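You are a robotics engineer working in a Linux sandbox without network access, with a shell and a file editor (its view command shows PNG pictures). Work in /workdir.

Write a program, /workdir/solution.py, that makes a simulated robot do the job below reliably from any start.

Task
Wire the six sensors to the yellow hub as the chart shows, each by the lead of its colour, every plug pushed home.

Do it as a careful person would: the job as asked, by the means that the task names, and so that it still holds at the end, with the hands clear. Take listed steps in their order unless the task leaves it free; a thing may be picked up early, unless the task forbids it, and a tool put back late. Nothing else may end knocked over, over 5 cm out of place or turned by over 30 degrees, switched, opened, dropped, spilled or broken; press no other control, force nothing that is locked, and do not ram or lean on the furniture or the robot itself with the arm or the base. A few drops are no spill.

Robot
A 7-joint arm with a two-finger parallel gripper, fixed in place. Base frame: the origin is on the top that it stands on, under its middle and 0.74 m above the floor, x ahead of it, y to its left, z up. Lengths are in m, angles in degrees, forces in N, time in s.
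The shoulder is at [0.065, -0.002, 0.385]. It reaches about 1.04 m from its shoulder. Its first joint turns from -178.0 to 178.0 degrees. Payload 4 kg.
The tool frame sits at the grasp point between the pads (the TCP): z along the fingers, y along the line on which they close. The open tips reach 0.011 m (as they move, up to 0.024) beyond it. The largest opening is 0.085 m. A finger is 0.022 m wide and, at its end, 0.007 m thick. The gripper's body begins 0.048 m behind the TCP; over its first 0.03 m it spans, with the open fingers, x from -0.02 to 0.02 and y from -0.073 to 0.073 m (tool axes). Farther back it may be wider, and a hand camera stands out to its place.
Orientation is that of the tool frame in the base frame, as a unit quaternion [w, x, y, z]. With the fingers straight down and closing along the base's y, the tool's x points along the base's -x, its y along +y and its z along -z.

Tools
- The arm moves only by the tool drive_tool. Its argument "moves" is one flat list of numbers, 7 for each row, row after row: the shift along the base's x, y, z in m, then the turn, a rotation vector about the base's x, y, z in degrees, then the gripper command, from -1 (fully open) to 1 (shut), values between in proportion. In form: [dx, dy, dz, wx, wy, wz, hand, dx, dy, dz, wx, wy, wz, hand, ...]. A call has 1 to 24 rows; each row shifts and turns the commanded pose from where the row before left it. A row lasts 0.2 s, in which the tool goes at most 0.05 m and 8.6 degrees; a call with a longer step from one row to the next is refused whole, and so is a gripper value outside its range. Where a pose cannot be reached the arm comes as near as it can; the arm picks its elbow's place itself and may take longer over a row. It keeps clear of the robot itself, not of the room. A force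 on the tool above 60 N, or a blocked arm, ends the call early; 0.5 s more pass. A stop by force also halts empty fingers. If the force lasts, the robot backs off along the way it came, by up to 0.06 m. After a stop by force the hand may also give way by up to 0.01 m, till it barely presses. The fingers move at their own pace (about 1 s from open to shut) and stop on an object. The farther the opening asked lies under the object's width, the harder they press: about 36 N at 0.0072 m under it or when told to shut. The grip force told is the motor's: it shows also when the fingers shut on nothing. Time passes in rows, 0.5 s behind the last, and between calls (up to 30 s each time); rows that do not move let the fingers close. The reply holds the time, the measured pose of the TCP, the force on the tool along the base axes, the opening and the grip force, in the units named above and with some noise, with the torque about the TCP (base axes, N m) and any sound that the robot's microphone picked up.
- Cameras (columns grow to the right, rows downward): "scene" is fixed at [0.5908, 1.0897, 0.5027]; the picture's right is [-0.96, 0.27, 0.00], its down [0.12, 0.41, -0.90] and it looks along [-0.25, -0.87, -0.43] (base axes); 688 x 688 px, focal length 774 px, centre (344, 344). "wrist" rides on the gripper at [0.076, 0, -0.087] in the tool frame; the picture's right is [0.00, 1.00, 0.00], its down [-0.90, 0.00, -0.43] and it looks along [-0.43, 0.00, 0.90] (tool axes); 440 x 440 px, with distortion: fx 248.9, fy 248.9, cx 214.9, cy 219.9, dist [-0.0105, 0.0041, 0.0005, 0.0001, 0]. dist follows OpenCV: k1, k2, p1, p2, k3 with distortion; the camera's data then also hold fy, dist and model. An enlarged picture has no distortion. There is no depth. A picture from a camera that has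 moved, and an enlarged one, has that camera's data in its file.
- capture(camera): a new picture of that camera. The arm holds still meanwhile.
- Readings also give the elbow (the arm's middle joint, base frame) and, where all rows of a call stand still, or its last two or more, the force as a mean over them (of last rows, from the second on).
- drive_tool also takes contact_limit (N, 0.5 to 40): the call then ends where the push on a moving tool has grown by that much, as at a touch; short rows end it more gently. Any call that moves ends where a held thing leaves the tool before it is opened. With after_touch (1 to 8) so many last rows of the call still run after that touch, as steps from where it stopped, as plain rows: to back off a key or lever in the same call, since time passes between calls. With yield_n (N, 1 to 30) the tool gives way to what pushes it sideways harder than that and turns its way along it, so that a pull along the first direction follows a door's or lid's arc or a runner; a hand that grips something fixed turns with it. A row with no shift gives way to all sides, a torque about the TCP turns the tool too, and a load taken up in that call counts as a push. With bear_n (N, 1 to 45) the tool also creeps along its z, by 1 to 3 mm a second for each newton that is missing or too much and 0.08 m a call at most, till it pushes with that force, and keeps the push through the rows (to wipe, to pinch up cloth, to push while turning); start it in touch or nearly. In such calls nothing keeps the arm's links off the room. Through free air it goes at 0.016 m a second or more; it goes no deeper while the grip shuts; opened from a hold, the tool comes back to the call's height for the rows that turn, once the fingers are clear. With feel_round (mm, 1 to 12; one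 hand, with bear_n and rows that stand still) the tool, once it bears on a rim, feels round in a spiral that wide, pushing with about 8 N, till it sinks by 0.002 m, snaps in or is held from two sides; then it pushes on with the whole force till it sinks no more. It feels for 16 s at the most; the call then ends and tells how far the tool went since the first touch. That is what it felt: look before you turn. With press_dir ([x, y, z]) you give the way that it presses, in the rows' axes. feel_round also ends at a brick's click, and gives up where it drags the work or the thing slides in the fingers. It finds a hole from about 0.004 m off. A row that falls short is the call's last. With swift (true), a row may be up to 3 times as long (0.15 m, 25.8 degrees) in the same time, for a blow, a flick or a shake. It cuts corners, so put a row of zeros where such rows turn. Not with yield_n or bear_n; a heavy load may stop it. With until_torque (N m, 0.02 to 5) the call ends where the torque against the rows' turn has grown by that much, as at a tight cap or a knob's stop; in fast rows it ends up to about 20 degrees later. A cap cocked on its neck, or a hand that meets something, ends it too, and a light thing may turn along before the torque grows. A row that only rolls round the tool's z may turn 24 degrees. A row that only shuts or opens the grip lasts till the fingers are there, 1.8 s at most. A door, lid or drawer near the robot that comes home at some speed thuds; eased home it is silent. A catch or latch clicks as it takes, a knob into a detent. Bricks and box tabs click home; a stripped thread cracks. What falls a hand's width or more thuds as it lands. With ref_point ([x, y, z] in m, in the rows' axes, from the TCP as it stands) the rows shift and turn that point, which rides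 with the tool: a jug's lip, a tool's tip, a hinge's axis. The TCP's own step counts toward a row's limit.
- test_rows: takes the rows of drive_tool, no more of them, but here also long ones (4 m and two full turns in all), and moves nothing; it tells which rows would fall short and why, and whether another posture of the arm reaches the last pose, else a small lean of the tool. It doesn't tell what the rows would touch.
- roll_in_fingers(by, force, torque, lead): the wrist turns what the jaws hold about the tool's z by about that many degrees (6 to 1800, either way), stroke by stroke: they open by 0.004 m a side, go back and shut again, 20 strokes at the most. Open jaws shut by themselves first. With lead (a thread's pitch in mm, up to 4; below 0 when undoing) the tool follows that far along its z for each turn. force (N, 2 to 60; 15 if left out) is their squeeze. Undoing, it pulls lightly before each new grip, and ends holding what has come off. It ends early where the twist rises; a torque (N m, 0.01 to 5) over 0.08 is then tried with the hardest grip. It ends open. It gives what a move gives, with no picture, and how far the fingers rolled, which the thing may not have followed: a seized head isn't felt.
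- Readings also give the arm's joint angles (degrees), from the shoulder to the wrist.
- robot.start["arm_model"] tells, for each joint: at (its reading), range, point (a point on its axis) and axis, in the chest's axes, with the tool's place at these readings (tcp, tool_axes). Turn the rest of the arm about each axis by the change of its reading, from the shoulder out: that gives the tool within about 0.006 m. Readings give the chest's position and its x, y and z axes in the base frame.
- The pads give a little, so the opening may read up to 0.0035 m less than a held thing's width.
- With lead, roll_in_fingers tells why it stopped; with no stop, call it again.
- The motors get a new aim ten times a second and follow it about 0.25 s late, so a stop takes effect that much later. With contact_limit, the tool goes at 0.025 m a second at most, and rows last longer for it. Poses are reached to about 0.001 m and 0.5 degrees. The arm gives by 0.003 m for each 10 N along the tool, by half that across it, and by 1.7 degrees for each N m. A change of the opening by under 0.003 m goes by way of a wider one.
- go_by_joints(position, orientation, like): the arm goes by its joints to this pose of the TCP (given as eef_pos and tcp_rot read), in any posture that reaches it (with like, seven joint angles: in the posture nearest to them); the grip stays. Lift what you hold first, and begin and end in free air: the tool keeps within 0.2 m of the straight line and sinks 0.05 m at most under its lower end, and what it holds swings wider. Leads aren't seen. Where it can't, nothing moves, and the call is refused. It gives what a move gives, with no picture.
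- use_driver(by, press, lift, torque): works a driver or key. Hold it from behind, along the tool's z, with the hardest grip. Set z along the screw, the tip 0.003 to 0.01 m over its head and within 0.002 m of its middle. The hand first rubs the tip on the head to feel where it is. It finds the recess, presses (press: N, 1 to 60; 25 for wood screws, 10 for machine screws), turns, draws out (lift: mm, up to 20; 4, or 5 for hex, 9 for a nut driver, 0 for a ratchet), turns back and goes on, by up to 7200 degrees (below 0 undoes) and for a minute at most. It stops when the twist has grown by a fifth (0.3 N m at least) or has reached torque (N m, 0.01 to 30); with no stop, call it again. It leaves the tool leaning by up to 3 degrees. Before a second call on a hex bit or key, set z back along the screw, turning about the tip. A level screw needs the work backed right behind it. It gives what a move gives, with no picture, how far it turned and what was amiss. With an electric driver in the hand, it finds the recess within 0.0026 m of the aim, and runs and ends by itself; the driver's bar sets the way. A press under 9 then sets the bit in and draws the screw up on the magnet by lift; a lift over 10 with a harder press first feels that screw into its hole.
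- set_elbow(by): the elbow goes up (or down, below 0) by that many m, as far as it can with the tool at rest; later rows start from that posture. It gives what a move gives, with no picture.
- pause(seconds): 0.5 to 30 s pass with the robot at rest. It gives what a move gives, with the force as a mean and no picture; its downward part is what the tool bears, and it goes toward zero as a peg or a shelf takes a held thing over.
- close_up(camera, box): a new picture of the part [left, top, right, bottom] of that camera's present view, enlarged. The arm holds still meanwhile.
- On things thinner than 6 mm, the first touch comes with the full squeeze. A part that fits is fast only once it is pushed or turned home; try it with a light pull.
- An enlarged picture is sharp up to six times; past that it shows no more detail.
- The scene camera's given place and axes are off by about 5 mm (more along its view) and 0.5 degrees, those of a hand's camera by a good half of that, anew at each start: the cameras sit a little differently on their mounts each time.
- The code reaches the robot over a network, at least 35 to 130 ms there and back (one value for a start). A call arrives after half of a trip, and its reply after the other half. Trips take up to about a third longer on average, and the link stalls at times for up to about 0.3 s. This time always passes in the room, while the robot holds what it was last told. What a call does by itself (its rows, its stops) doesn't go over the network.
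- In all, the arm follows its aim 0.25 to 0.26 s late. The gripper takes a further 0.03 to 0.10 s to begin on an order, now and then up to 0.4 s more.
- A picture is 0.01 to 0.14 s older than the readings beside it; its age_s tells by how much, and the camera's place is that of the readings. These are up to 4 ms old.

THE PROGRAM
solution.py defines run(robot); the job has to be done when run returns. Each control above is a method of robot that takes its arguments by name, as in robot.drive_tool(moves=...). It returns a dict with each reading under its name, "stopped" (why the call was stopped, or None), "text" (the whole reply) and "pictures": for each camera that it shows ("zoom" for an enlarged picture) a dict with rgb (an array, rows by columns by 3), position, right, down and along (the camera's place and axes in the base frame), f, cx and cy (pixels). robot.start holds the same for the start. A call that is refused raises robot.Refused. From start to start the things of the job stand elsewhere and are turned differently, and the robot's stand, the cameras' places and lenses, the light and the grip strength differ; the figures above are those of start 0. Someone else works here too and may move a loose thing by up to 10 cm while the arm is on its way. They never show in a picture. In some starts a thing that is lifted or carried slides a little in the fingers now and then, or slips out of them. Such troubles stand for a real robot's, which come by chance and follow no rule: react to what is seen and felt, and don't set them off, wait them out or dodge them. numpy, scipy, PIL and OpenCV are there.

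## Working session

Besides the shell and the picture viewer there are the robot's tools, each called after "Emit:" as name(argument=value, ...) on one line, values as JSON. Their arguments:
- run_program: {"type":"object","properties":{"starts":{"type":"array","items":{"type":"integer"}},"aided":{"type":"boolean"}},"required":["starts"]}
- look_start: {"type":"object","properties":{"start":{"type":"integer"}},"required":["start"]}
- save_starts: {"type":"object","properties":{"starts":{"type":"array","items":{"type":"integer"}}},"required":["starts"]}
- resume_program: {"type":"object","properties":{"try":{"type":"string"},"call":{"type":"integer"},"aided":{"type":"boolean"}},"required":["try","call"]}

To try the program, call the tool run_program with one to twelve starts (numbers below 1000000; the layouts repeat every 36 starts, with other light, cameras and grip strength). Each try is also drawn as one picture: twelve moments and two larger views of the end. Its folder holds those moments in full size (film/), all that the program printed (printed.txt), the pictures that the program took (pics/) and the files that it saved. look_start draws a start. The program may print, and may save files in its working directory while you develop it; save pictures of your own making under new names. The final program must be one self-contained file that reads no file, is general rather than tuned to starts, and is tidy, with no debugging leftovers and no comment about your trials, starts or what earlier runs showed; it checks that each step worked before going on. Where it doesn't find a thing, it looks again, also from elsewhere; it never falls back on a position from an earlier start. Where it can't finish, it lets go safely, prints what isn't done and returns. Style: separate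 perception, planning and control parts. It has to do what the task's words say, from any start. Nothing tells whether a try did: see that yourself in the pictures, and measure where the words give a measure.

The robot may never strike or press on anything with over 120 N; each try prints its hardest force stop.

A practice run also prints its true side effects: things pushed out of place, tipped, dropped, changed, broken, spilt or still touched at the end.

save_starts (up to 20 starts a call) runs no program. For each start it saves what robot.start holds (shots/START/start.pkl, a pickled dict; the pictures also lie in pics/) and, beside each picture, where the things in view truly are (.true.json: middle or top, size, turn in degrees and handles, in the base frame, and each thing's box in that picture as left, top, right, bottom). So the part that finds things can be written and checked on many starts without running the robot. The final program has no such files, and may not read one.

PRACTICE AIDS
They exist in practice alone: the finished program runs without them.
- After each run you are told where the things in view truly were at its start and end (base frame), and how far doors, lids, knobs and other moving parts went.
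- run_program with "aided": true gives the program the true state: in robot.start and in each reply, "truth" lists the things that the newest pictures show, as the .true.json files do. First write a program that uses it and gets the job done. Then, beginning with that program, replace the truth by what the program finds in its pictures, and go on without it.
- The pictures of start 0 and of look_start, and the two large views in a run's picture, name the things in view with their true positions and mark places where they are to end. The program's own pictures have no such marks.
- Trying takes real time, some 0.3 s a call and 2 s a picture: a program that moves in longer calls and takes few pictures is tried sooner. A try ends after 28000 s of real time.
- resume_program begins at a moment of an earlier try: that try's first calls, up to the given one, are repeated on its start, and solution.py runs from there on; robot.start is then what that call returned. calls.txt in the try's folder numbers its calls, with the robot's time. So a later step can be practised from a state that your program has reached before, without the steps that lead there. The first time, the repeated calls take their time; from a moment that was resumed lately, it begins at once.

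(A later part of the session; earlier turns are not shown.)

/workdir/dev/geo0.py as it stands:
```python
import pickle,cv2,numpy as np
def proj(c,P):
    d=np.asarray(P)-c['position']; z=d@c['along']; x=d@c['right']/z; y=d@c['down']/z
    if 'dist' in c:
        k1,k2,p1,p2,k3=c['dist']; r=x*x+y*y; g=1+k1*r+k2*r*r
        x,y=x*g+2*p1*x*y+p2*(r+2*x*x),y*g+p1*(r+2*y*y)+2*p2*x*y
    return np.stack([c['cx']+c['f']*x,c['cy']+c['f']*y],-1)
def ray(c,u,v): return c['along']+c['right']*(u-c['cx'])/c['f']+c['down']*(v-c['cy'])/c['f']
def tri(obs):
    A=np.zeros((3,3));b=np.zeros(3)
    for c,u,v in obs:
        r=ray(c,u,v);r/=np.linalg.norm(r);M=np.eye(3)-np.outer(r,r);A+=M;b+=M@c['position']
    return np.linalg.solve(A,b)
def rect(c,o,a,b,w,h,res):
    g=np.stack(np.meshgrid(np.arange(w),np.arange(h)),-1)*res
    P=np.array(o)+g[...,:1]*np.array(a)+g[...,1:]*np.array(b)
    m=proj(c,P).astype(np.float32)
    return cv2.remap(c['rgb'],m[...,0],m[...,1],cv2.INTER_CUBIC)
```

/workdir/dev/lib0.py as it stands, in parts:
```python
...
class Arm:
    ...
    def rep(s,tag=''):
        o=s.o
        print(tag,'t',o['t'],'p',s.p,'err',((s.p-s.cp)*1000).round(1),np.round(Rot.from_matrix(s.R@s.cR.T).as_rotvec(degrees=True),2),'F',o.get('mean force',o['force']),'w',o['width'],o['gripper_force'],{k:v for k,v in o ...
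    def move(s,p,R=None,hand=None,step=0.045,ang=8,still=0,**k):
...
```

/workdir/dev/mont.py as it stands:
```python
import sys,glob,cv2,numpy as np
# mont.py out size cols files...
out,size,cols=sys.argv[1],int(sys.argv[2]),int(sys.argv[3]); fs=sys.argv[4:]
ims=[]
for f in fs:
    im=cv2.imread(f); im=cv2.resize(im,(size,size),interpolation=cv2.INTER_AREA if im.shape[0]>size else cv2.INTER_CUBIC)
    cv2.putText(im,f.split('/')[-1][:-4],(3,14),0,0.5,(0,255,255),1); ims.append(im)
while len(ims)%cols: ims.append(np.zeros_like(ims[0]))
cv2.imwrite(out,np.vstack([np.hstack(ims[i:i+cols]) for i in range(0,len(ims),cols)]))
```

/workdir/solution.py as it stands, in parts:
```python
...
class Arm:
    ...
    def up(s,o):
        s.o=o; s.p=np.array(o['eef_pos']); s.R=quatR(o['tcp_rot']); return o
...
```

```bash
cd /workdir; grep -E "^(==|start|RESULT)" runs/006_start3/printed.txt | paste - - -; grep -A8 -m3 "^==" runs/006_start3/printed.txt | cut -c1-110
```

```text
== offset 1.5 0	start [ 1.3 15.6  0. ]	RESULT [ 0.4  6.5 -0.4] [-1.49, 5.78, -2.52]
== offset -1.5 0	start [-1.2 14.6 -0.1]	RESULT [ 0.   6.2 -0.6] [2.42, 7.03, 0.14]
== offset 0 1.5	start [ 0.2 15.5  1.4]	RESULT [-0.1  6.   0.4] [0.79, 7.97, -3.83]
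== offset 0 -1.5	start [ 0.  16.1 -1.1]	RESULT [ 0.   6.6 -0.7] [0.3, 5.57, 0.83]
== offset 2.5 0	start [ 2.7 15.8  0. ]	RESULT [ 1.6 11.3  1.1] [-0.65, 11.97, -0.53]
== offset -2.5 0	start [-2.4 15.2 -0.4]	RESULT [-2.7 11.4  0.9] [-0.16, 13.65, -1.65]
== offset 0 2.5	start [-0.1 15.3  2.1]	RESULT [-0.2  6.2  0.4] [2.52, 7.03, -3.83]
== offset 0 -2.5	start [ 0.1 15.9 -2.3]	RESULT [-0.6 11.3 -2.3] [1.42, 13.32, -2.77]
== offset 3.5 0	start [ 3.7 16.   0. ]	RESULT [ 3.7 11.5  0.6] [0.94, 13.05, -2.52]
== offset 0 3.5	start [ 0.  15.1  3.8]	RESULT [-0.9 11.7  5.5] [1.18, 13.99, -2.61]
== offset 1.5 0
move t 15.1 p [0.5665 0.2285 0.0603] err [ 0.2 -0.9 -1.9] [ 0.16 -0.   -0.16] F [0.2, 0.4, -0.9] w 0.0151 32.4
move t 15.8 p [0.5661 0.229  0.0622] err [-0.1 -1.  -1.3] [ 0.08 -0.08 -0.16] F [-0.9, -0.2, 0.5] w 0.0151 32.
start [ 1.3 15.6  0. ]
move t 18.4 p [0.5652 0.2199 0.0618] err [-1.   3.9 -1.7] [ 0.65 -0.   -0.16] F [-1.49, 5.78, -2.52] w 0.0151 
RESULT [ 0.4  6.5 -0.4] [-1.49, 5.78, -2.52]
move t 20.0 p [0.567  0.2343 0.063 ] err [ 0.8 -1.7 -0.5] [-0.   -0.16 -0.24] F [0.6, 0.6, 0.2] w 0.0151 31.9 
== offset -1.5 0
move t 21.0 p [0.5636 0.228  0.0621] err [ 0.3 -1.4 -0.1] [ 0.08 -0.08 -0.24] F [0.4, -0.2, -1.2] w 0.0151 31.
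start [-1.2 14.6 -0.1]
move t 23.6 p [0.5648 0.2196 0.0616] err [ 1.5  4.2 -0.6] [0.41 0.08 0.16] F [2.42, 7.03, 0.14] w 0.0151 31.3 
RESULT [ 0.   6.2 -0.6] [2.42, 7.03, 0.14]
move t 25.2 p [0.5635 0.2334 0.0602] err [ 0.2 -2.  -2. ] [-0.08  0.24 -0.16] F [-0.4, 0.5, -0.8] w 0.0151 32.
== offset 0 1.5
move t 26.1 p [0.5654 0.2281 0.0633] err [ 0.6 -1.3 -0.4] [ 0.    0.32 -0.16] F [-0.3, -0.4, -0.3] w 0.0151 31
move t 26.9 p [0.565  0.229  0.0628] err [ 0.6 -1.3 -1.2] [-0.16  0.32 -0.16] F [0.2, 0.0, -0.4] w 0.0151 32.3
move t 27.7 p [0.565  0.2289 0.0636] err [ 0.8 -1.7 -1. ] [-0.16  0.32 -0.16] F [-0.2, -0.7, -0.1] w 0.0151 32
start [ 0.2 15.5  1.4]
move t 30.2 p [0.5647 0.2194 0.0626] err [ 0.5  2.8 -2. ] [ 0.57 -0.08  0.32] F [0.79, 7.97, -3.83] w 0.0151 3
RESULT [-0.1  6.   0.4] [0.79, 7.97, -3.83]
move t 31.8 p [0.5649 0.2341 0.0635] err [ 0.7 -2.5 -1.1] [-0.24 -0.08  0.  ] F [0.1, 0.0, -0.7] w 0.0151 31.8
== offset 0 -1.5
```

```bash
cd /workdir
python3 - <<'E'
import sys; sys.path.insert(0,'dev')
from geo0 import *
# base-frame grid drawn at plate heights
ims=[]
for s in (0,10,20,27):
    c=pickle.load(open(f'shots/{s}/start.pkl','rb'))['pictures']['scene']
    q=proj(c,[0.05,0.05,0.1]); x0,y0=int(max(0,min(688-300,q[0]-150))),int(max(0,q[1]-150))
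    im=cv2.resize(c['rgb'][y0:y0+300,x0:x0+300],(900,900),interpolation=cv2.INTER_CUBIC)
    im=(255*(im/255.)**0.6).astype(np.uint8)
    for k in range(0,900,90):
        cv2.putText(im,str(x0+k//3),(k,12),0,0.4,(255,255,0));cv2.putText(im,str(y0+k//3),(0,k+4),0,0.4,(255,255,0))
        for j in range(0,900,90): cv2.circle(im,(k,j),1,(255,255,0),-1)
    ims.append(im); print(s,x0,y0)
cv2.imwrite('v/a.jpg',cv2.resize(np.vstack([np.hstack(ims[:2]),np.hstack(ims[2:])])[:,:,::-1],(1200,1200),interpolation=cv2.INTER_AREA))
E
```

```text
0 346 110
10 319 102
20 233 118
27 203 71
```

View /workdir/v/a.jpg

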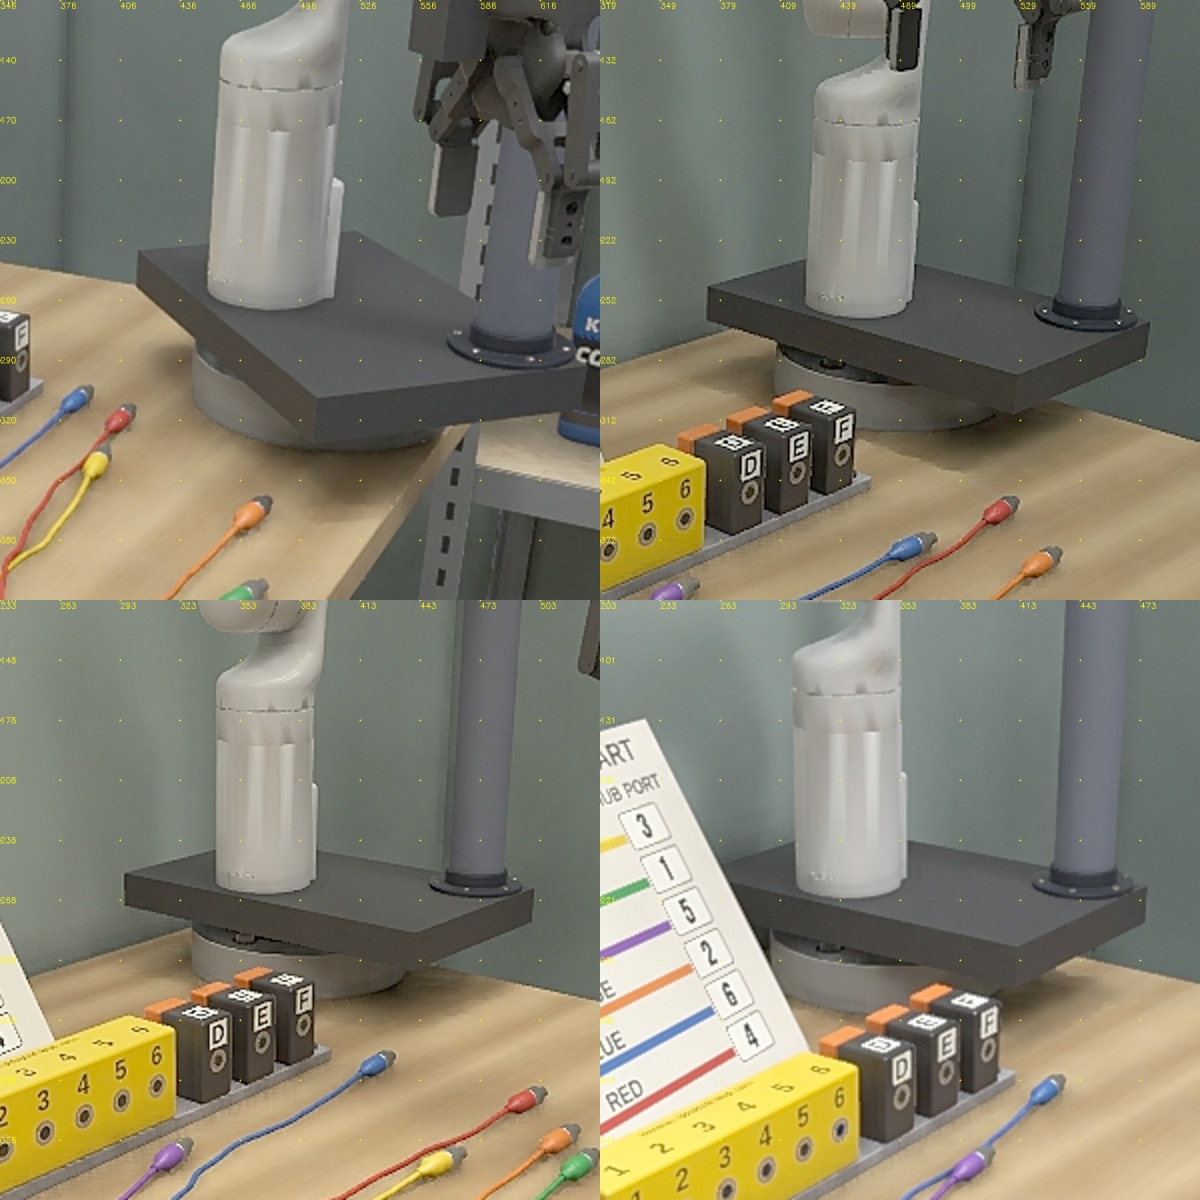

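```bash
cd /workdir; python3 - <<'E'
import sys; sys.path.insert(0,'dev')
from geo0 import *
from scipy.spatial.transform import Rotation as Rot
C={s:pickle.load(open(f'shots/{s}/start.pkl','rb')) for s in range(36)}
S=lambda s:C[s]['pictures']['scene']
print('FL',tri([(S(0),414.5,236),(S(10),373,245.5),(S(20),295.5,254.5)]))
print('FR',tri([(S(0),505,309),(S(10),527.5,289.5),(S(20),441,284.5),(S(27),412,244.5)]))
print('FRb',tri([(S(0),503.5,331),(S(10),526,308.5),(S(20),440,300),(S(27),411,264)]))
print('BR',tri([(S(10),594,263.5),(S(20),499.5,263),(S(27),476,219)]))
print('mast',tri([(S(0),602,281),(S(10),562,258),(S(20),471,259),(S(27),444.5,212)]))
# mount
ps=[];Rs=[]
for s,d in C.items():
    c=d['pictures']['wrist']; am=d['arm_model']; R=np.array(am['tool_axes']).T
    ps.append(R.T@(c['position']-d['eef_pos'])); Rs.append(R.T@np.column_stack([c['right'],c['down'],c['along']]))
print(np.mean(ps,0),np.std(ps,0)); print(np.mean(Rs,0),np.std(Rs,0).max(), np.degrees(np.arcsin(np.mean(Rs,0)[0,2])))
print({(d['pictures']['wrist']['cx'],d['pictures']['wrist']['cy'],tuple(d['pictures']['wrist']['dist'])) for d in C.values()})
print([('dist' in d['pictures']['scene']) for d in C.values()])
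# colour statistics at true boot positions
import json
for cam in ('wrist','scene'):
  out={}
  for s,d in C.items():
    c=d['pictures'][cam]; hsv=cv2.cvtColor(c['rgb'],cv2.COLOR_RGB2HSV_FULL).astype(float)*[360/256,1/255,1/255]
    T=json.load(open(f'shots/{s}/pics/000_{cam}.true.json'))['things']
    for t in T:
        if 'plug' in t['name']:
            l,tp,r,b=t['box']; p=hsv[max(tp,0):b,max(l,0):r].reshape(-1,3)
            if len(p)<50: continue
            q=p[np.argsort(-p[:,1]*p[:,2]**0.3)[:len(p)//7]]
            out.setdefault(t['name'],[]).append(np.median(q,0))
    m=(hsv[...,0]>22)&(hsv[...,0]<45)&(hsv[...,1]>0.25)&(hsv[...,1]<0.7)&(hsv[...,2]>0.25)
    out.setdefault('wood',[]).append(np.median(hsv[m],0)); out.setdefault('wood98',[]).append(np.percentile(hsv[m],97,axis=0))
  for k,v in out.items(): print(cam,k,np.percentile(v,[0,5,50,95,100],axis=0).T.round(2).tolist())
E
```

```text
FL [ 0.12821674 -0.11036387  0.1042049 ]
FR [0.12304306 0.22326436 0.10397444]
FRb [0.12281079 0.22331608 0.0728167 ]
BR [0.16700303 0.35281115 0.18052253]
mast [-0.05243363  0.17818016  0.10887697]
[ 7.62525022e-02  6.64527778e-06 -8.70954039e-02] [0.00023919 0.00021955 0.0001664 ]
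[[ 2.94368889e-04 -9.02634135e-01 -4.30433045e-01]
 [ 1.00000053e+00  2.54331389e-04  1.48267500e-04]
 [-4.45533333e-05 -4.30432948e-01  9.02633930e-01]] 0.0009602998289861604 -25.495045384661527
{(214.9, 219.9, (np.float64(-0.0105), np.float64(0.0041), np.float64(0.0005), np.float64(0.0001), np.float64(0.0)))}
[False, False, False, False, False, False, False, False, False, False, False, False, False, False, False, False, False, False, False, False, False, False, False, False, False, False, False, False, False, False, False, False, False, False, False, False]Traceback (most recent call last):
  File "<stdin>", line 28, in <module>
KeyError: 'box'
```

```bash
cd /workdir; python3 - <<'E'
import sys; sys.path.insert(0,'dev')
from geo0 import *
import json
C={s:pickle.load(open(f'shots/{s}/start.pkl','rb')) for s in range(36)}
for cam in ('wrist','scene'):
  out={}
  for s,d in C.items():
    c=d['pictures'][cam]; hsv=cv2.cvtColor(c['rgb'],cv2.COLOR_RGB2HSV_FULL).astype(float)*[360/256,1/255,1/255]
    hsv[...,0]=np.where(hsv[...,0]>320,hsv[...,0]-360,hsv[...,0])
    T=json.load(open(f'shots/{s}/pics/000_{cam}.true.json'))['things']
    for t in T:
        if 'plug' in t['name'] and 'box' in t:
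            l,tp,r,b=t['box']; p=hsv[max(tp,0):b,max(l,0):r].reshape(-1,3)
            if len(p)<50: continue
            q=p[np.argsort(-p[:,1]*p[:,2]**0.3)[:len(p)//7]]
            out.setdefault(t['name'],[]).append(np.median(q,0))
    m=(hsv[...,0]>22)&(hsv[...,0]<45)&(hsv[...,1]>0.25)&(hsv[...,1]<0.7)&(hsv[...,2]>0.25)
    out.setdefault('wood',[]).append(np.median(hsv[m],0)); out.setdefault('wood98',[]).append(np.percentile(hsv[m],97,axis=0))
  for k,v in out.items(): print(cam,k,np.percentile(v,[0,10,50,90,100],axis=0).T.round(2).tolist())
E
```

```text
wrist yellow plug [[37.97, 43.59, 45.0, 47.81, 49.22], [0.63, 0.74, 0.82, 0.86, 0.92], [0.32, 0.6, 0.77, 0.93, 1.0]]
wrist green plug [[32.34, 104.2, 122.34, 128.6, 133.59], [0.46, 0.48, 0.54, 0.58, 0.61], [0.24, 0.32, 0.47, 0.59, 0.75]]
wrist purple plug [[30.94, 105.89, 272.81, 278.44, 281.25], [0.39, 0.45, 0.51, 0.56, 0.58], [0.39, 0.45, 0.53, 0.64, 0.75]]
wrist orange plug [[19.69, 19.69, 21.09, 22.5, 23.91], [0.71, 0.74, 0.8, 0.83, 0.86], [0.19, 0.59, 0.75, 0.87, 0.95]]
wrist blue plug [[29.53, 45.28, 220.78, 222.19, 223.59], [0.44, 0.53, 0.61, 0.68, 0.74], [0.32, 0.43, 0.54, 0.69, 0.95]]
wrist wood [[29.53, 31.64, 32.34, 35.16, 37.97], [0.33, 0.39, 0.43, 0.47, 0.48], [0.45, 0.51, 0.58, 0.66, 0.76]]
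wrist wood98 [[33.75, 35.16, 37.97, 42.89, 43.59], [0.45, 0.5, 0.56, 0.61, 0.67], [0.53, 0.64, 0.73, 0.86, 0.95]]
scene yellow plug [[42.19, 44.37, 46.41, 49.22, 52.03], [0.68, 0.82, 0.86, 0.9, 0.93], [0.56, 0.71, 0.83, 0.96, 1.0]]
scene green plug [[22.5, 99.56, 126.91, 130.78, 136.41], [0.53, 0.57, 0.61, 0.65, 0.78], [0.34, 0.45, 0.52, 0.66, 0.72]]
scene purple plug [[8.44, 32.48, 271.41, 275.62, 279.84], [0.47, 0.52, 0.56, 0.59, 0.88], [0.38, 0.48, 0.56, 0.66, 0.77]]
scene orange plug [[19.69, 21.09, 22.5, 23.91, 23.91], [0.68, 0.78, 0.82, 0.85, 0.88], [0.59, 0.73, 0.83, 0.95, 0.99]]
scene blue plug [[16.88, 217.97, 219.38, 220.78, 222.19], [0.54, 0.6, 0.65, 0.7, 0.78], [0.41, 0.46, 0.55, 0.65, 0.94]]
scene wood [[30.94, 32.34, 33.75, 36.56, 39.38], [0.38, 0.41, 0.45, 0.49, 0.53], [0.55, 0.56, 0.65, 0.73, 0.82]]
scene wood98 [[32.34, 35.16, 37.97, 40.08, 42.19], [0.44, 0.49, 0.53, 0.58, 0.62], [0.67, 0.68, 0.76, 0.88, 0.97]]
```

```bash
cd /workdir
mkdir -p src; cat > src/a_head.py <<'E'
"""Wires six sensors to the yellow hub as the chart behind it shows.

Perception finds the rail that carries hub and sensors, reads the chart and
locates the plugs.  Planning picks the next plug that can be gripped, or a lead
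to pull clear first.  Control grips, carries and pushes each plug home.
"""
from dataclasses import dataclass

import cv2
import numpy as np
from scipy import ndimage, optimize
from scipy.spatial.transform import Rotation

# ---------------------------------------------------------------------------
# The things and the robot (lengths in m)
# ---------------------------------------------------------------------------
# Rail frame: u runs along the rail from sensor F to sensor A, v out of the
# socket faces, z up from the bench; the origin lies under the hub face's middle.
SOCKET_U = {"A": 0.275, "B": 0.220, "C": 0.165, "D": -0.165, "E": -0.220, "F": -0.275,
            "1": 0.095, "2": 0.057, "3": 0.019, "4": -0.019, "5": -0.057, "6": -0.095}
SENSORS, PORTS = "ABCDEF", "123456"
SOCKET_Z = 0.0445
HOLE_RADIUS, RING_RADIUS = 0.0050, 0.0089
HUB_BOX = ((-0.116, 0.116), (-0.048, 0.0), (0.014, 0.082))
SENSOR_BACK_V, SENSOR_TOP = -0.048, 0.080

# A plug's parts, as distances back from its tip.
TIP_END, NUT_END, BOOT_END, PLUG_LENGTH = 0.010, 0.023, 0.041, 0.053
PLUG_RADIUS, TIP_RADIUS, CABLE_RADIUS = 0.0075, 0.0045, 0.0025
CABLE_LENGTH = 0.36

# Shares of red, green and blue in each lead's colour and in the bench's wood.
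LEAD_CHROMA = {"yellow": (0.513, 0.410, 0.077), "green": (0.200, 0.550, 0.250),
               "purple": (0.340, 0.190, 0.470), "orange": (0.602, 0.283, 0.115),
               "blue": (0.160, 0.290, 0.550), "red": (0.700, 0.150, 0.150)}
COLOURS = tuple(LEAD_CHROMA)
WOOD_CHROMA = np.array([0.422, 0.339, 0.239])

CAMERA_AT = np.array([0.0763, 0.0, -0.0871])
CAMERA_AXES = np.array([[0.0, -0.90259, -0.43051], [1.0, 0.0, 0.0], [0.0, -0.43051, 0.90259]])
UP = np.array([0.0, 0.0, 1.0])


class Trouble(Exception):
    """A step has failed in a way that the job cannot recover from."""


def unit(vector):
    return np.asarray(vector, float) / np.linalg.norm(vector)


def heading(degrees):
    return np.array([np.cos(np.radians(degrees)), np.sin(np.radians(degrees)), 0.0])


def bearing(vector):
    return float(np.degrees(np.arctan2(vector[1], vector[0])))


def wrapped(degrees):
    return (degrees + 180.0) % 360.0 - 180.0


def turn(rotation_vector):
    """The rotation matrix of a rotation vector in degrees."""
    return Rotation.from_rotvec(rotation_vector, degrees=True).as_matrix()


def tool_axes(yaw, pitch=0.0, roll=0.0):
    """Fingers down and the camera towards `yaw`; pitch lowers the camera, roll leans sideways."""
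    x = heading(yaw)
    upright = np.column_stack([x, np.cross(-UP, x), -UP])
    return upright @ turn([roll, 0, 0]) @ turn([0, -pitch, 0])


@dataclass
class Rail:
    """The pose of the rail on the bench."""
    x: float
    y: float
    yaw: float

    @property
    def axes(self):
        return turn([0, 0, self.yaw])

    @property
    def outward(self):
        return heading(self.yaw + 90)

    def to_base(self, points):
        return np.asarray(points, float) @ self.axes.T + [self.x, self.y, 0.0]

    def to_rail(self, points):
        return (np.asarray(points, float) - [self.x, self.y, 0.0]) @ self.axes

    def socket(self, name):
        return self.to_base([SOCKET_U[name], 0.0, SOCKET_Z])


E
cat > src/b_view.py <<'E'
# ---------------------------------------------------------------------------
# Perception: pictures and colours
# ---------------------------------------------------------------------------
class View:
    """A picture with its camera.  `error` corrects the mount: a shift and a turn in camera axes."""

    def __init__(self, picture, error=np.zeros(6)):
        self.picture = picture
        self.rgb = np.asarray(picture["rgb"])
        self.f, self.cx, self.cy = picture["f"], picture["cx"], picture["cy"]
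        self.dist = np.asarray(picture.get("dist", np.zeros(5)), float)
        told = np.column_stack([picture["right"], picture["down"], picture["along"]])
        told = Rotation.from_matrix(told).as_matrix()
        self.position = np.asarray(picture["position"], float) + told @ error[:3]
        self.axes = told @ turn(error[3:])
        self.tool_axes = told @ CAMERA_AXES.T
        self.tool_position = picture["position"] - self.tool_axes @ CAMERA_AT

    def project(self, points):
        local = (np.asarray(points, float) - self.position) @ self.axes
        depth = np.maximum(local[..., 2], 1e-3)
        x, y = np.clip(local[..., 0] / depth, -3, 3), np.clip(local[..., 1] / depth, -3, 3)
        k1, k2, p1, p2, k3 = self.dist
        r2 = x * x + y * y
        gain = 1 + r2 * (k1 + r2 * (k2 + r2 * k3))
        x, y = (x * gain + 2 * p1 * x * y + p2 * (r2 + 2 * x * x),
                y * gain + p1 * (r2 + 2 * y * y) + 2 * p2 * x * y)
        return np.stack([self.cx + self.f * x, self.cy + self.f * y], -1)

    def on_level(self, pixel, z):
        """Where the pixel's ray meets the level z, or None."""
        ray = self.axes @ [(pixel[0] - self.cx) / self.f, (pixel[1] - self.cy) / self.f, 1.0]
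        if ray[2] > -0.02:
            return None
        return self.position + ray * (z - self.position[2]) / ray[2]

    def shows(self, points, margin=2):
        pixels = self.project(points)
        return np.all((pixels >= margin) & (pixels <= len(self.rgb) - 1 - margin), axis=-1)

    def sample(self, image, points):
        """The image's values at these points of the room (0 outside the picture)."""
        pixels = self.project(points).astype(np.float32)
        grid = pixels if pixels.ndim == 3 else pixels.reshape(-1, 1, 2)
        values = cv2.remap(image, grid, None, cv2.INTER_LINEAR, borderValue=0)
        return values.reshape(pixels.shape[:-1] + image.shape[2:])

    def box_round(self, points, least=74):
        """A square part of the picture that holds the points, for an enlarged picture."""
        pixels, size = self.project(points).reshape(-1, 2), len(self.rgb)
        low, high = pixels.min(0), pixels.max(0)
        side = int(np.clip(np.max(high - low), least, size))
        left, top = np.clip(np.round((low + high - side) / 2), 0, size - side).astype(int)
        return [int(left), int(top), int(left + side), int(top + side)]


def hue_mask(rgb, hues, saturation, value=0.2):
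    hsv = cv2.cvtColor(rgb.astype(np.float32) / 255, cv2.COLOR_RGB2HSV)
    return ((hsv[..., 0] >= hues[0]) & (hsv[..., 0] <= hues[1])
            & (hsv[..., 1] >= saturation) & (hsv[..., 2] >= value))


def box_corners(box):
    return np.array([[u, v, z] for u in box[0] for v in box[1] for z in box[2]])


def fill_outline(mask, pixels):
    """Fills the convex outline of the pixels in the mask."""
    outline = cv2.convexHull(np.clip(np.round(pixels * 8), -1e5, 1e5).astype(np.int32))
    return cv2.fillConvexPoly(mask, outline, 1, shift=3)


# ---------------------------------------------------------------------------
# Perception: the rail and its sockets
# ---------------------------------------------------------------------------
def hub_overlap(view, rail, blob):
    """How well the hub's outline at this rail pose covers the blob (1 at best)."""
    drawn = fill_outline(np.zeros(blob.shape, np.uint8), view.project(rail.to_base(box_corners(HUB_BOX))))
    return cv2.countNonZero(drawn & blob) / max(cv2.countNonZero(drawn | blob), 1)


def rail_from_blob(view, blob, middle, orange):
    """Fits the hub to a yellow blob; the sensors' orange backs tell front from rear."""
    def rail_at(pose):
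        front = heading(pose[2] * 300 + 90) * -np.mean(HUB_BOX[1])
        return Rail(pose[0] + front[0], pose[1] + front[1], pose[2] * 300)

    def misfit(pose):
        return -hub_overlap(view, rail_at(pose), blob)

    pose = min(([middle[0], middle[1], yaw / 300] for yaw in range(0, 180, 6)), key=misfit)
    for size in (0.02, 0.006):
        simplex = np.vstack([pose, pose + size * np.eye(3)])
        pose = optimize.minimize(misfit, pose, method="Nelder-Mead",
                                 options=dict(initial_simplex=simplex, xatol=5e-4, fatol=1e-3)).x
    backs = [[SOCKET_U[name] + du, SENSOR_BACK_V + dv, SENSOR_TOP] for name in SENSORS
             for du in (-0.01, 0, 0.01) for dv in (-0.012, -0.006, 0, 0.006)]
    rails = [rail_at(pose), rail_at(pose + [0, 0, 180 / 300])]
    votes = [view.sample(orange, rail.to_base(backs)).mean() for rail in rails]
    return rails[int(np.argmax(votes))], -misfit(pose), abs(votes[0] - votes[1])


def find_rail(view):
    """The rail's rough pose from the yellow hub in any picture, or None."""
    yellow = hue_mask(view.rgb, (39, 62), 0.60).astype(np.uint8)
    yellow = cv2.morphologyEx(yellow, cv2.MORPH_CLOSE, np.ones((3, 3)))
    yellow = cv2.morphologyEx(ndimage.binary_fill_holes(yellow).astype(np.uint8), cv2.MORPH_OPEN, np.ones((7, 7)))
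    orange = hue_mask(view.rgb, (8, 27), 0.62, 0.3).astype(np.float32)
    count, labels, stats, centres = cv2.connectedComponentsWithStats(yellow)
    best, best_overlap = None, 0.7
    for index in range(1, count):
        middle = view.on_level(centres[index], np.mean(HUB_BOX[2]))
        if middle is None or not 0.2 < np.hypot(*middle[:2]) < 0.85:
            continue
        depth = (middle - view.position) @ view.axes[:, 2]
        if not 0.005 < stats[index, cv2.CC_STAT_AREA] * (depth / view.f) ** 2 < 0.04:
            continue
        rail, overlap, certainty = rail_from_blob(view, (labels == index).astype(np.uint8), middle, orange)
        if overlap > best_overlap and certainty > 0.08:
            best, best_overlap = rail, overlap
    return best


E
cat > dev/load.py <<'E'
import glob,pickle,json,sys,time
for f in sorted(glob.glob('/workdir/src/*.py')): exec(compile(open(f).read(),f,'exec'))
def shot(s): return pickle.load(open(f'/workdir/shots/{s}/start.pkl','rb'))
def truth(s):
    T=json.load(open(f'/workdir/shots/{s}/pics/000_scene.true.json'))['things']+json.load(open(f'/workdir/shots/{s}/pics/000_wrist.true.json'))['things']
    return list({(t['name'],tuple(t['centre'])):t for t in T}.values())
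def loadpic(f):
    d=json.load(open(f[:-4]+'.json')); d={k:(np.array(v) if isinstance(v,list) else v) for k,v in d.items()}
    d['rgb']=cv2.imread(f)[:,:,::-1].copy(); return d
def sheet(ims,cols,out='/workdir/v/a.jpg'):
    h=max(i.shape[0] for i in ims); w=max(i.shape[1] for i in ims)
    ims=[np.pad(i,((0,h-i.shape[0]),(0,w-i.shape[1]),(0,0))) for i in ims]
    while len(ims)%cols: ims.append(np.zeros_like(ims[0]))
    cv2.imwrite(out,np.vstack([np.hstack(ims[i:i+cols]) for i in range(0,len(ims),cols)])[:,:,::-1])
E
python3 - <<'E'
exec(open('dev/load.py').read())
R={}
for s in range(36):
    d=shot(s); t=time.time()
    r=find_rail(View(d['pictures']['scene'])); t=time.time()-t
    w=find_rail(View(d['pictures']['wrist']))
    if r is None: print(s,'none',w); continue
    R[s]=(r.x,r.y,r.yaw)
    sh=np.array([0.06,0,0])
    F=r.to_base([-0.275,0.025,0]);A=r.to_base([0.275,0.045,0])
    P=np.array([t['centre'] for t in truth(s) if 'plug' in t['name']]); q=r.to_rail(P); dist=np.hypot(*(P-sh)[:,:2].T)
    print(s,np.round([r.x,r.y],3),round(wrapped(r.yaw),1),'%.1fs'%t,w and np.round([w.x-r.x,w.y-r.y,wrapped(w.yaw-r.yaw)],3),'F',F[:2].round(3),'%.2f'%np.linalg.norm(F-sh),'A %.2f'%np.linalg.norm(A-sh),'u',q[:,0].min().round(2),q[:,0].max().round(2),'v',q[:,1].min().round(3),q[:,1].max().round(3),'r %.2f %.2f'%(dist.min(),dist.max()),(dist>0.72).sum())
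pickle.dump(R,open('dev/rails.pkl','wb'))
E
```

```text
0 [0.445 0.163] 46.4 0.1s None F [ 0.237 -0.019] 0.18 A 0.67 u -0.31 0.36 v 0.013 0.267 r 0.15 0.76 2
1 [ 0.398 -0.295] -44.5 0.0s None F [ 0.22  -0.084] 0.18 A 0.73 u -0.24 0.26 v 0.046 0.306 r 0.28 0.77 2
2 [0.456 0.117] 1.1 0.0s [ 0.017  0.026 -1.361] F [0.181 0.136] 0.18 A 0.69 u -0.33 0.34 v 0.095 0.298 r 0.25 0.85 2
3 [0.481 0.191] 1.4 0.0s [-0.011 -0.002 -1.611] F [0.206 0.209] 0.25 A 0.74 u -0.35 0.28 v 0.056 0.254 r 0.27 0.76 2
4 [0.461 0.125] 0.3 0.0s [ 0.01   0.018 -0.167] F [0.186 0.148] 0.19 A 0.70 u -0.31 0.27 v 0.042 0.313 r 0.19 0.76 2
5 [0.458 0.231] 1.4 0.0s [ 0.014  0.007 -1.144] F [0.183 0.25 ] 0.28 A 0.73 u -0.31 0.37 v 0.019 0.287 r 0.33 0.85 3
6 [0.473 0.144] 0.9 0.0s None F [0.197 0.164] 0.21 A 0.71 u -0.32 0.37 v 0.022 0.284 r 0.23 0.84 2
7 [0.533 0.256] 0.9 0.0s [-0.003 -0.02  -1.524] F [0.257 0.276] 0.34 A 0.81 u -0.34 0.32 v 0.041 0.235 r 0.35 0.89 4
8 [0.457 0.251] 3.9 0.0s None F [0.181 0.257] 0.28 A 0.74 u -0.27 0.41 v -0.026 0.272 r 0.34 0.90 3
9 [0.522 0.164] 2.5 0.0s [ 1.000e-03 -2.100e-02 -2.653e+00] F [0.246 0.177] 0.26 A 0.77 u -0.34 0.37 v 0.004 0.23 r 0.21 0.85 3
10 [0.525 0.15 ] 0.8 0.0s [ 0.005 -0.011 -0.758] F [0.25  0.172] 0.26 A 0.77 u -0.29 0.35 v 0.017 0.288 r 0.32 0.83 3
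11 [0.455 0.225] 1.0 0.0s [ 0.026  0.007 -1.794] F [0.179 0.245] 0.27 A 0.72 u -0.34 0.33 v 0.046 0.288 r 0.32 0.84 3
12 [ 0.541 -0.031] -1.1 0.0s [-0.017  0.018  1.348] F [ 0.266 -0.001] 0.21 A 0.76 u -0.25 0.33 v 0.084 0.299 r 0.24 0.85 3
13 [0.495 0.171] 2.4 0.0s None F [0.219 0.184] 0.24 A 0.74 u -0.27 0.41 v 0.016 0.224 r 0.32 0.91 3
14 [0.443 0.138] 2.8 0.0s [ 2.100e-02  1.000e-03 -2.373e+00] F [0.167 0.15 ] 0.18 A 0.68 u -0.28 0.38 v 0.06 0.28 r 0.25 0.85 1
15 [0.454 0.071] 0.0 0.0s [ 0.015  0.018 -0.329] F [0.179 0.096] 0.15 A 0.68 u -0.37 0.31 v 0.039 0.328 r 0.17 0.80 1
16 [0.532 0.248] -0.6 0.0s [-0.011 -0.012  0.715] F [0.257 0.276] 0.34 A 0.80 u -0.32 0.31 v 0.021 0.247 r 0.43 0.83 5
17 [ 0.143 -0.455] -89.1 0.0s [-0.002 -0.016  0.26 ] F [ 0.163 -0.18 ] 0.21 A 0.74 u -0.27 0.31 v 0.029 0.269 r 0.22 0.83 1
18 [0.44  0.226] 1.9 0.0s [ 0.028  0.02  -2.17 ] F [0.164 0.242] 0.26 A 0.71 u -0.34 0.4 v 0.002 0.295 r 0.25 0.88 3
19 [0.381 0.106] 4.8 0.0s [ 0.09   0.028 -5.168] F [0.104 0.108] 0.12 A 0.62 u -0.16 0.48 v -0.019 0.315 r 0.32 0.82 3
20 [0.497 0.176] -0.3 0.0s None F [0.222 0.202] 0.26 A 0.75 u -0.3 0.35 v 0.05 0.29 r 0.27 0.85 4
21 [0.48  0.143] -0.4 0.0s None F [0.205 0.169] 0.22 A 0.72 u -0.34 0.28 v 0.038 0.286 r 0.29 0.76 2
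22 [0.506 0.077] 1.5 0.0s [ 0.017  0.008 -1.845] F [0.23  0.094] 0.19 A 0.73 u -0.26 0.37 v 0.049 0.282 r 0.22 0.85 2
23 [0.458 0.138] 1.2 0.0s None F [0.182 0.158] 0.20 A 0.70 u -0.29 0.38 v 0.036 0.291 r 0.30 0.83 3
24 [0.542 0.225] 0.4 0.0s [-0.015  0.013  0.062] F [0.267 0.248] 0.32 A 0.80 u -0.34 0.34 v 0.058 0.276 r 0.45 0.87 4
25 [0.512 0.234] 1.1 0.0s [ 0.012  0.    -1.499] F [0.237 0.253] 0.31 A 0.78 u -0.33 0.33 v 0.053 0.28 r 0.32 0.87 4
26 [0.468 0.147] 2.8 0.0s [ 0.006 -0.008 -2.513] F [0.192 0.158] 0.21 A 0.71 u -0.31 0.31 v 0.022 0.275 r 0.27 0.77 2
27 [0.453 0.228] 0.6 0.0s [ 0.016  0.014 -0.407] F [0.177 0.25 ] 0.28 A 0.72 u -0.29 0.31 v 0.047 0.28 r 0.29 0.85 4
28 [0.506 0.226] 0.9 0.0s None F [0.23  0.246] 0.30 A 0.77 u -0.24 0.27 v 0.059 0.294 r 0.35 0.85 4
29 [0.53  0.197] -1.5 0.0s None F [0.256 0.229] 0.30 A 0.78 u -0.3 0.37 v 0.002 0.276 r 0.41 0.88 4
30 [0.474 0.143] 0.7 0.0s [-0.002 -0.005 -1.14 ] F [0.198 0.165] 0.21 A 0.71 u -0.32 0.32 v 0.036 0.303 r 0.24 0.84 2
31 [0.455 0.178] 0.5 0.0s [ 0.016  0.014 -0.403] F [0.179 0.2  ] 0.23 A 0.71 u -0.29 0.35 v 0.031 0.295 r 0.26 0.87 3
32 [0.463 0.242] -0.1 0.0s [0.004 0.    0.581] F [0.188 0.267] 0.30 A 0.74 u -0.33 0.35 v 0.045 0.28 r 0.32 0.88 2
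33 [0.527 0.089] -1.1 0.0s [-0.01   0.004  1.727] F [0.253 0.119] 0.23 A 0.75 u -0.31 0.3 v 0.071 0.293 r 0.24 0.86 1
34 [0.505 0.081] 1.5 0.0s None F [0.23  0.099] 0.20 A 0.73 u -0.3 0.37 v 0.028 0.285 r 0.20 0.89 2
35 [0.512 0.122] 1.0 0.0s [ 0.011  0.018 -0.507] F [0.237 0.142] 0.23 A 0.75 u -0.28 0.38 v 0.036 0.302 r 0.34 0.88 4
```

```bash
cd /workdir; python3 - <<'E'
s=open('src/a_head.py').read()
i=s.index('def tool_axes'); j=s.index('@dataclass\nclass Rail')
s=s[:i]+'''@dataclass
class Pose:
    """A pose of the tool.  With all angles at 0 the fingers point down and the camera is on the +x side.

    yaw turns the camera's side, roll leans the tool about the level line towards
    that side, and pitch then leans its top towards the camera's side.
    """
    position: np.ndarray
    yaw: float
    pitch: float = 0.0
    roll: float = 0.0

    @classmethod
    def of(cls, position, axes):
        yaw, roll, pitch = Rotation.from_matrix(axes * [1, -1, -1]).as_euler("ZXY", degrees=True)
        return cls(np.array(position, float), yaw, pitch, roll)

    @property
    def axes(self):
        return Rotation.from_euler("ZXY", [self.yaw, self.roll, self.pitch], degrees=True).as_matrix() * [1, -1, -1]

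    def moved(self, shift):
        return replace(self, position=self.position + shift)

    def at_height(self, z):
        return self.moved(UP * (z - self.position[2]))


'''+s[j:]
s=s.replace('from dataclasses import dataclass','from dataclasses import dataclass, replace')
s=s.replace('SOCKET_Z = 0.0445','SOCKET_Z = 0.045')
s=s.replace('UP = np.array([0.0, 0.0, 1.0])','''CAMERA_TILT = 25.5
SHOULDER = np.array([0.06, 0.0, 0.385])
WRIST_TO_TCP = 0.310
WRIST_RANGE = (0.275, 0.720)
UP = np.array([0.0, 0.0, 1.0])''')
open('src/a_head.py','w').write(s)
E
cat >> src/b_view.py <<'E'
def behind_open_fingers(view, points):
    """Which points the open gripper hides, or nearly hides, from the hand camera."""
    local = (np.asarray(points) - view.position) @ view.axes
    across, down = np.abs(local[..., 0] / local[..., 2]), local[..., 1] / local[..., 2]
    return (down > 0.55) | ((down > 0.08) & (across > 0.24))


def find_ring(view, rail, name, reach):
    """The pixel of the socket's dark hole within `reach` of its expected place, or None."""
    step = 0.00025
    half, rim = int((reach + RING_RADIUS) / step), int(0.0082 / step)
    du, dz = np.meshgrid(*[np.arange(-half, half + 1) * step] * 2)
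    face = rail.to_base(np.stack([SOCKET_U[name] + du, 0 * du, SOCKET_Z + dz], -1))
    if not view.shows(face[half, half], margin=15) or behind_open_fingers(view, face[half, half]):
        return None
    patch = view.sample(view.rgb.astype(np.float32), face).mean(-1)
    radius = np.hypot(*np.meshgrid(*[np.arange(-rim, rim + 1) * step] * 2))
    template = np.clip((radius - HOLE_RADIUS) / 0.001, -1, 1).astype(np.float32)
    inside = (radius <= rim * step).astype(np.float32)
    match = np.nan_to_num(cv2.matchTemplate(patch, template, cv2.TM_CCOEFF_NORMED, mask=inside), posinf=0, neginf=0)
    row, column = np.unravel_index(np.argmax(match), match.shape)
    if match[row, column] < 0.7 or not (0 < row < len(match) - 1 and 0 < column < len(match) - 1):
        return None
    offset = [index + peak_offset(line) + rim - half for index, line in
              ((column, match[row, column - 1:column + 2]), (row, match[row - 1:row + 2, column]))]
    return view.project(rail.to_base([SOCKET_U[name] + offset[0] * step, 0, SOCKET_Z + offset[1] * step]))


def peak_offset(three):
    """Where the parabola through three neighbouring values peaks, from the middle one."""
    bend = three[0] - 2 * three[1] + three[2]
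    return 0.5 * (three[0] - three[2]) / bend if bend < 0 else 0.0


def calibrate(pictures, rail):
    """Fits the rail's pose and the hand camera's mount to the sockets seen from several poses.

    Returns the rail, the mount's error and whether the fit is sound.
    """
    error, spread = np.zeros(6), np.array([0.003] * 3 + [0.4] * 3)
    for reach in (0.014, 0.007, 0.003):
        sightings = []
        for picture in pictures:
            view = View(picture, error)
            rings = {name: find_ring(view, rail, name, reach) for name in SOCKET_U}
            sightings.append({name: pixel for name, pixel in rings.items() if pixel is not None})
        if sum(len(rings) >= 3 for rings in sightings) < 3:
            return rail, error, False

        def misfit(guess):
            trial, parts = Rail(*guess[:3]), [guess[3:] / spread]
            for picture, rings in zip(pictures, sightings):
                if rings:
                    expected = View(picture, guess[3:]).project([trial.socket(name) for name in rings])
                    parts.append((expected - list(rings.values())).ravel() / 0.3)
            return np.concatenate(parts)

        fit = optimize.least_squares(misfit, [rail.x, rail.y, rail.yaw, *error], loss="soft_l1",
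                                     x_scale=[0.003, 0.003, 0.4, *spread])
        rail, error = Rail(*fit.x[:3]), fit.x[3:]
    return rail, error, len(fit.fun) >= 40 and np.percentile(np.abs(fit.fun[6:]), 80) < 2.5


E
cat > src/e_plan.py <<'E'
# ---------------------------------------------------------------------------
# Planning: reach and poses
# ---------------------------------------------------------------------------
def wrist_distance(pose):
    return float(np.linalg.norm(pose.position - pose.axes[:, 2] * WRIST_TO_TCP - SHOULDER))


def looking_pose(camera, target, yaw, off_axis=0.0):
    """The pose that sees the target `off_axis` degrees below the picture's middle.

    The camera gives way towards or from the shoulder as far as the arm's reach demands.
    """
    camera = np.array(camera, float)
    for _ in range(20):
        x, y, z = unit(target - camera) @ Pose(camera, yaw).axes
        pose = Pose(camera, yaw, np.degrees(np.arcsin(-x)) - CAMERA_TILT - off_axis, np.degrees(np.arctan2(-y, z)))
        pose = pose.moved(-pose.axes @ CAMERA_AT)
        distance = wrist_distance(pose)
        excess = distance - np.clip(distance, WRIST_RANGE[0] + 0.02, WRIST_RANGE[1] - 0.01)
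        if abs(excess) < 0.002:
            break
        camera -= 0.4 * excess * heading(bearing(camera - SHOULDER))
    return pose


def survey_pose(rail):
    """High above the bench, with the rail and all leads in view."""
    return looking_pose(rail.to_base([0.0, 0.24, 0.50]), rail.to_base([0.0, 0.14, 0.0]), rail.yaw + 90, -14)


def socket_looks(rail):
    """Poses that see the sockets with the tool turned and leaning in different ways."""
    looks = [((0.0, 0.15, 0.28), 0.0, 0, 0), ((0.06, 0.15, 0.18), 0.19, 40, -10),
             ((0.0, 0.19, 0.17), 0.0, 0, -14), ((-0.04, 0.15, 0.18), -0.17, -40, -10)]
    return [looking_pose(rail.to_base(camera), rail.to_base([u, 0.0, SOCKET_Z]), rail.yaw + 90 + skew, off_axis)
            for camera, u, skew, off_axis in looks]


def wrist_turn(pose):
    """The last joint's angle at this pose, with the elbow straight up."""
    return wrapped(pose.yaw - bearing(pose.position - SHOULDER) - 15) + 15


def poses_between(start, end, step, angle):
    """Poses up to `end` in steps of at most that size; long ways curve round the shoulder."""
    def coordinates(pose):
        arm = pose.position - SHOULDER
        return np.array([np.hypot(*arm[:2]), bearing(arm), pose.position[2], wrist_turn(pose), pose.pitch, pose.roll])

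    def pose_at(values):
        radius, azimuth, z, twist, pitch, roll = values
        return Pose(SHOULDER + radius * heading(azimuth), azimuth + twist, pitch, roll).at_height(z)

    first, last = coordinates(start), coordinates(end)
    shift = end.position - start.position
    arc = np.radians(abs(last[1] - first[1])) * max(first[0], last[0])
    length = np.linalg.norm([last[0] - first[0], arc, shift[2]])
    swing = abs(last[1] + last[3] - first[1] - first[3]) + np.hypot(*(last - first)[4:])
    count = int(max(1, np.ceil(length / step), np.ceil(swing / angle)))
    shares = np.arange(1, count + 1) / count
    poses = [pose_at(first + share * (last - first)) for share in shares]
    if length < 0.06:
        poses = [replace(pose, position=start.position + share * shift) for pose, share in zip(poses, shares)]
    return poses


E
cat > src/g_arm.py <<'E'
# ---------------------------------------------------------------------------
# Control: the arm
# ---------------------------------------------------------------------------
FULL_OPENING = 0.085


def grip_command(opening):
    return float(np.clip(1 - 2 * opening / FULL_OPENING, -1, 1))


class Arm:
    """Moves the tool, and keeps the commanded pose (`aim`) beside the measured one (`pose`)."""

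    def __init__(self, robot):
        self.robot = robot
        self.camera_error = np.zeros(6)
        self.opening = FULL_OPENING
        self.sounds = ""
        self.note(robot.start)
        self.aim = self.pose

    def note(self, reply):
        w, x, y, z = reply["tcp_rot"]
        self.pose = Pose.of(reply["eef_pos"], Rotation.from_quat([x, y, z, w]).as_matrix())
        self.force = np.array(reply.get("mean force", reply["force"]), float)
        self.width = reply["width"]
        self.joints = reply["joint angles"]
        self.sounds += " " + str(reply.get("heard", ""))
        self.reply = reply

    def go(self, *poses, step=0.045, angle=8.0, rest=0, **options):
        """Moves through the poses and rests for so many rows; returns False if a stop cut it short."""
        rows, last, command = [], self.aim, grip_command(self.opening)
        for goal in poses:
            for pose in poses_between(last, goal, step, angle):
                spin = Rotation.from_matrix(pose.axes @ last.axes.T).as_rotvec(degrees=True)
                rows.append([*map(float, pose.position - last.position), *map(float, spin), command])
                last = pose
        rows += [[0.0] * 6 + [command]] * rest
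        for first in range(0, len(rows), 24):
            reply = self.robot.drive_tool(moves=sum(rows[first:first + 24], []), **options)
            self.note(reply)
            if reply["stopped"]:
                print("stopped:", reply["stopped"])
                self.aim = self.pose
                return False
        self.aim = last
        return True

    def set_opening(self, opening):
        self.opening = opening
        self.go(self.aim)

    def settle(self, pose, tolerance=0.0006, tries=5):
        """Nudges the tool, free in the air, until it is measured at the pose."""
        for _ in range(tries):
            miss = pose.position - self.pose.position
            if np.linalg.norm(miss) < tolerance:
                break
            self.go(self.aim.moved(0.8 * miss))
        self.aim = replace(self.aim, position=self.pose.position.copy())

    def swing_to(self, pose):
        """Goes by the joints into the posture with the elbow up and the last joint free to turn."""
        x, y, z, w = Rotation.from_matrix(pose.axes).as_quat()
        like = [bearing(pose.position - SHOULDER), 25, 0, 70, 0, 85, wrist_turn(pose)]
        self.note(self.robot.go_by_joints(position=[float(value) for value in pose.position],
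                                          orientation=[float(value) for value in (w, x, y, z)],
                                          like=[float(value) for value in like]))
        self.aim = self.pose

    def look(self, box=None):
        """A view from the hand camera, enlarged to the box if one is given."""
        if box is None:
            return View(self.robot.capture(camera="wrist")["pictures"]["wrist"], self.camera_error)
        return View(self.robot.close_up(camera="wrist", box=box)["pictures"]["zoom"], self.camera_error)


E
cat > dev/exp1.py <<'E'
def run(robot):
    import pickle
    arm=Arm(robot)
    rail=find_rail(View(robot.start['pictures']['scene']))
    arm.go(arm.aim.at_height(0.42))
    p=survey_pose(rail)
    arm.swing_to(p); print(arm.joints,arm.pose,p)
    arm.go(p,rest=1)
    v=arm.look()
    r2=find_rail(v); print(rail,r2); rail=r2 or rail
    out={'survey':v.picture}
    out['zooms']=[arm.look(v.box_round(rail.to_base(box_corners(((a,b),(0,0.3),(0,0)))))).picture for a,b in((-0.42,0.02),(-0.02,0.42))]
    pics=[]
    for p in socket_looks(rail):
        ok=arm.go(p,rest=1); print(ok,arm.joints,(arm.pose.position-p.position).round(4))
        pics.append(arm.look().picture)
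    out['pics']=pics; out['rail']=(rail.x,rail.y,rail.yaw)
    print(calibrate(pics,rail))
    p=looking_pose(rail.to_base([0,0.17,0.33]),rail.to_base([0,-0.15,0.16]),rail.yaw+90,-14)
    ok=arm.go(p,rest=1); print(ok,arm.joints,p)
    out['chart']=arm.look().picture
    pickle.dump(out,open('data.pkl','wb'))
E
cat > build.sh <<'E'
#!/bin/bash
# build.sh [tail.py]
cd /workdir; cat src/*.py $1 > solution.py; python3 -c "import ast;ast.parse(open('solution.py').read())"
E
chmod +x build.sh; ./build.sh dev/exp1.py; python3 - <<'E'
exec(open('dev/load.py').read())
R=pickle.load(open('dev/rails.pkl','rb'))
for s in (3,7,15,12,17):
    r=Rail(*R[s])
    for p in [survey_pose(r)]+socket_looks(r)+[looking_pose(r.to_base([0,0.17,0.33]),r.to_base([0,-0.15,0.16]),r.yaw+90,-14)]:
        print(s,r.to_rail(p.position).round(3),np.round([p.yaw-r.yaw,p.pitch,p.roll,wrist_turn(p)]),round(wrist_distance(p),3))
E
```

```text
3 [-0.     0.164  0.413] [90. -0.  0. 51.] 0.643
3 [0.    0.064 0.203] [90.  7. -0. 60.] 0.526
3 [0.134 0.063 0.163] [130.  40.  -1. 107.] 0.58
3 [-0.     0.074  0.163] [90. 45. -0. 59.] 0.638
3 [-0.114  0.063  0.163] [50. 40.  1. 12.] 0.594
3 [-0.     0.054  0.334] [90. 51. -0. 61.] 0.654
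7 [-0.001  0.162  0.412] [90. -0. -0. 49.] 0.711
7 [0.    0.064 0.203] [90.  7.  0. 57.] 0.604
7 [0.134 0.063 0.163] [130.  40.  -1. 103.] 0.664
7 [-0.004  0.071  0.162] [90. 45. -2. 56.] 0.71
7 [-0.114  0.063  0.163] [50. 40.  1.  9.] 0.677
7 [-0.011  0.044  0.332] [90. 50. -4. 58.] 0.711
15 [0.    0.164 0.413] [90. -0.  0. 59.] 0.569
15 [0.    0.064 0.203] [90.  7.  0. 71.] 0.448
15 [0.134 0.063 0.163] [130.  40.  -1. 116.] 0.487
15 [0.    0.074 0.163] [90. 45.  0. 70.] 0.538
15 [-0.114  0.063  0.163] [50. 40.  1. 25.] 0.502
15 [0.    0.054 0.334] [90. 51.  0. 72.] 0.556
12 [-0.     0.164  0.413] [90. -0.  0. 74.] 0.604
12 [-0.     0.064  0.203] [90.  7. -0. 85.] 0.504
12 [0.134 0.063 0.163] [130.  40.  -1. 126.] 0.519
12 [-0.     0.074  0.163] [90. 45. -0. 84.] 0.553
12 [-0.114  0.063  0.163] [50. 40.  1. 44.] 0.536
12 [-0.     0.054  0.334] [90. 51. -0. 86.] 0.571
17 [-0.     0.164  0.413] [90. -0. -0. 62.] 0.616
17 [-0.     0.064  0.203] [90.  7. -0. 73.] 0.506
17 [0.134 0.063 0.163] [130.  40.  -1. 117.] 0.541
17 [-0.     0.074  0.163] [90. 45. -0. 72.] 0.588
17 [-0.114  0.063  0.163] [50. 40.  1. 28.] 0.556
17 [-0.     0.054  0.334] [90. 51. -0. 74.] 0.605
```

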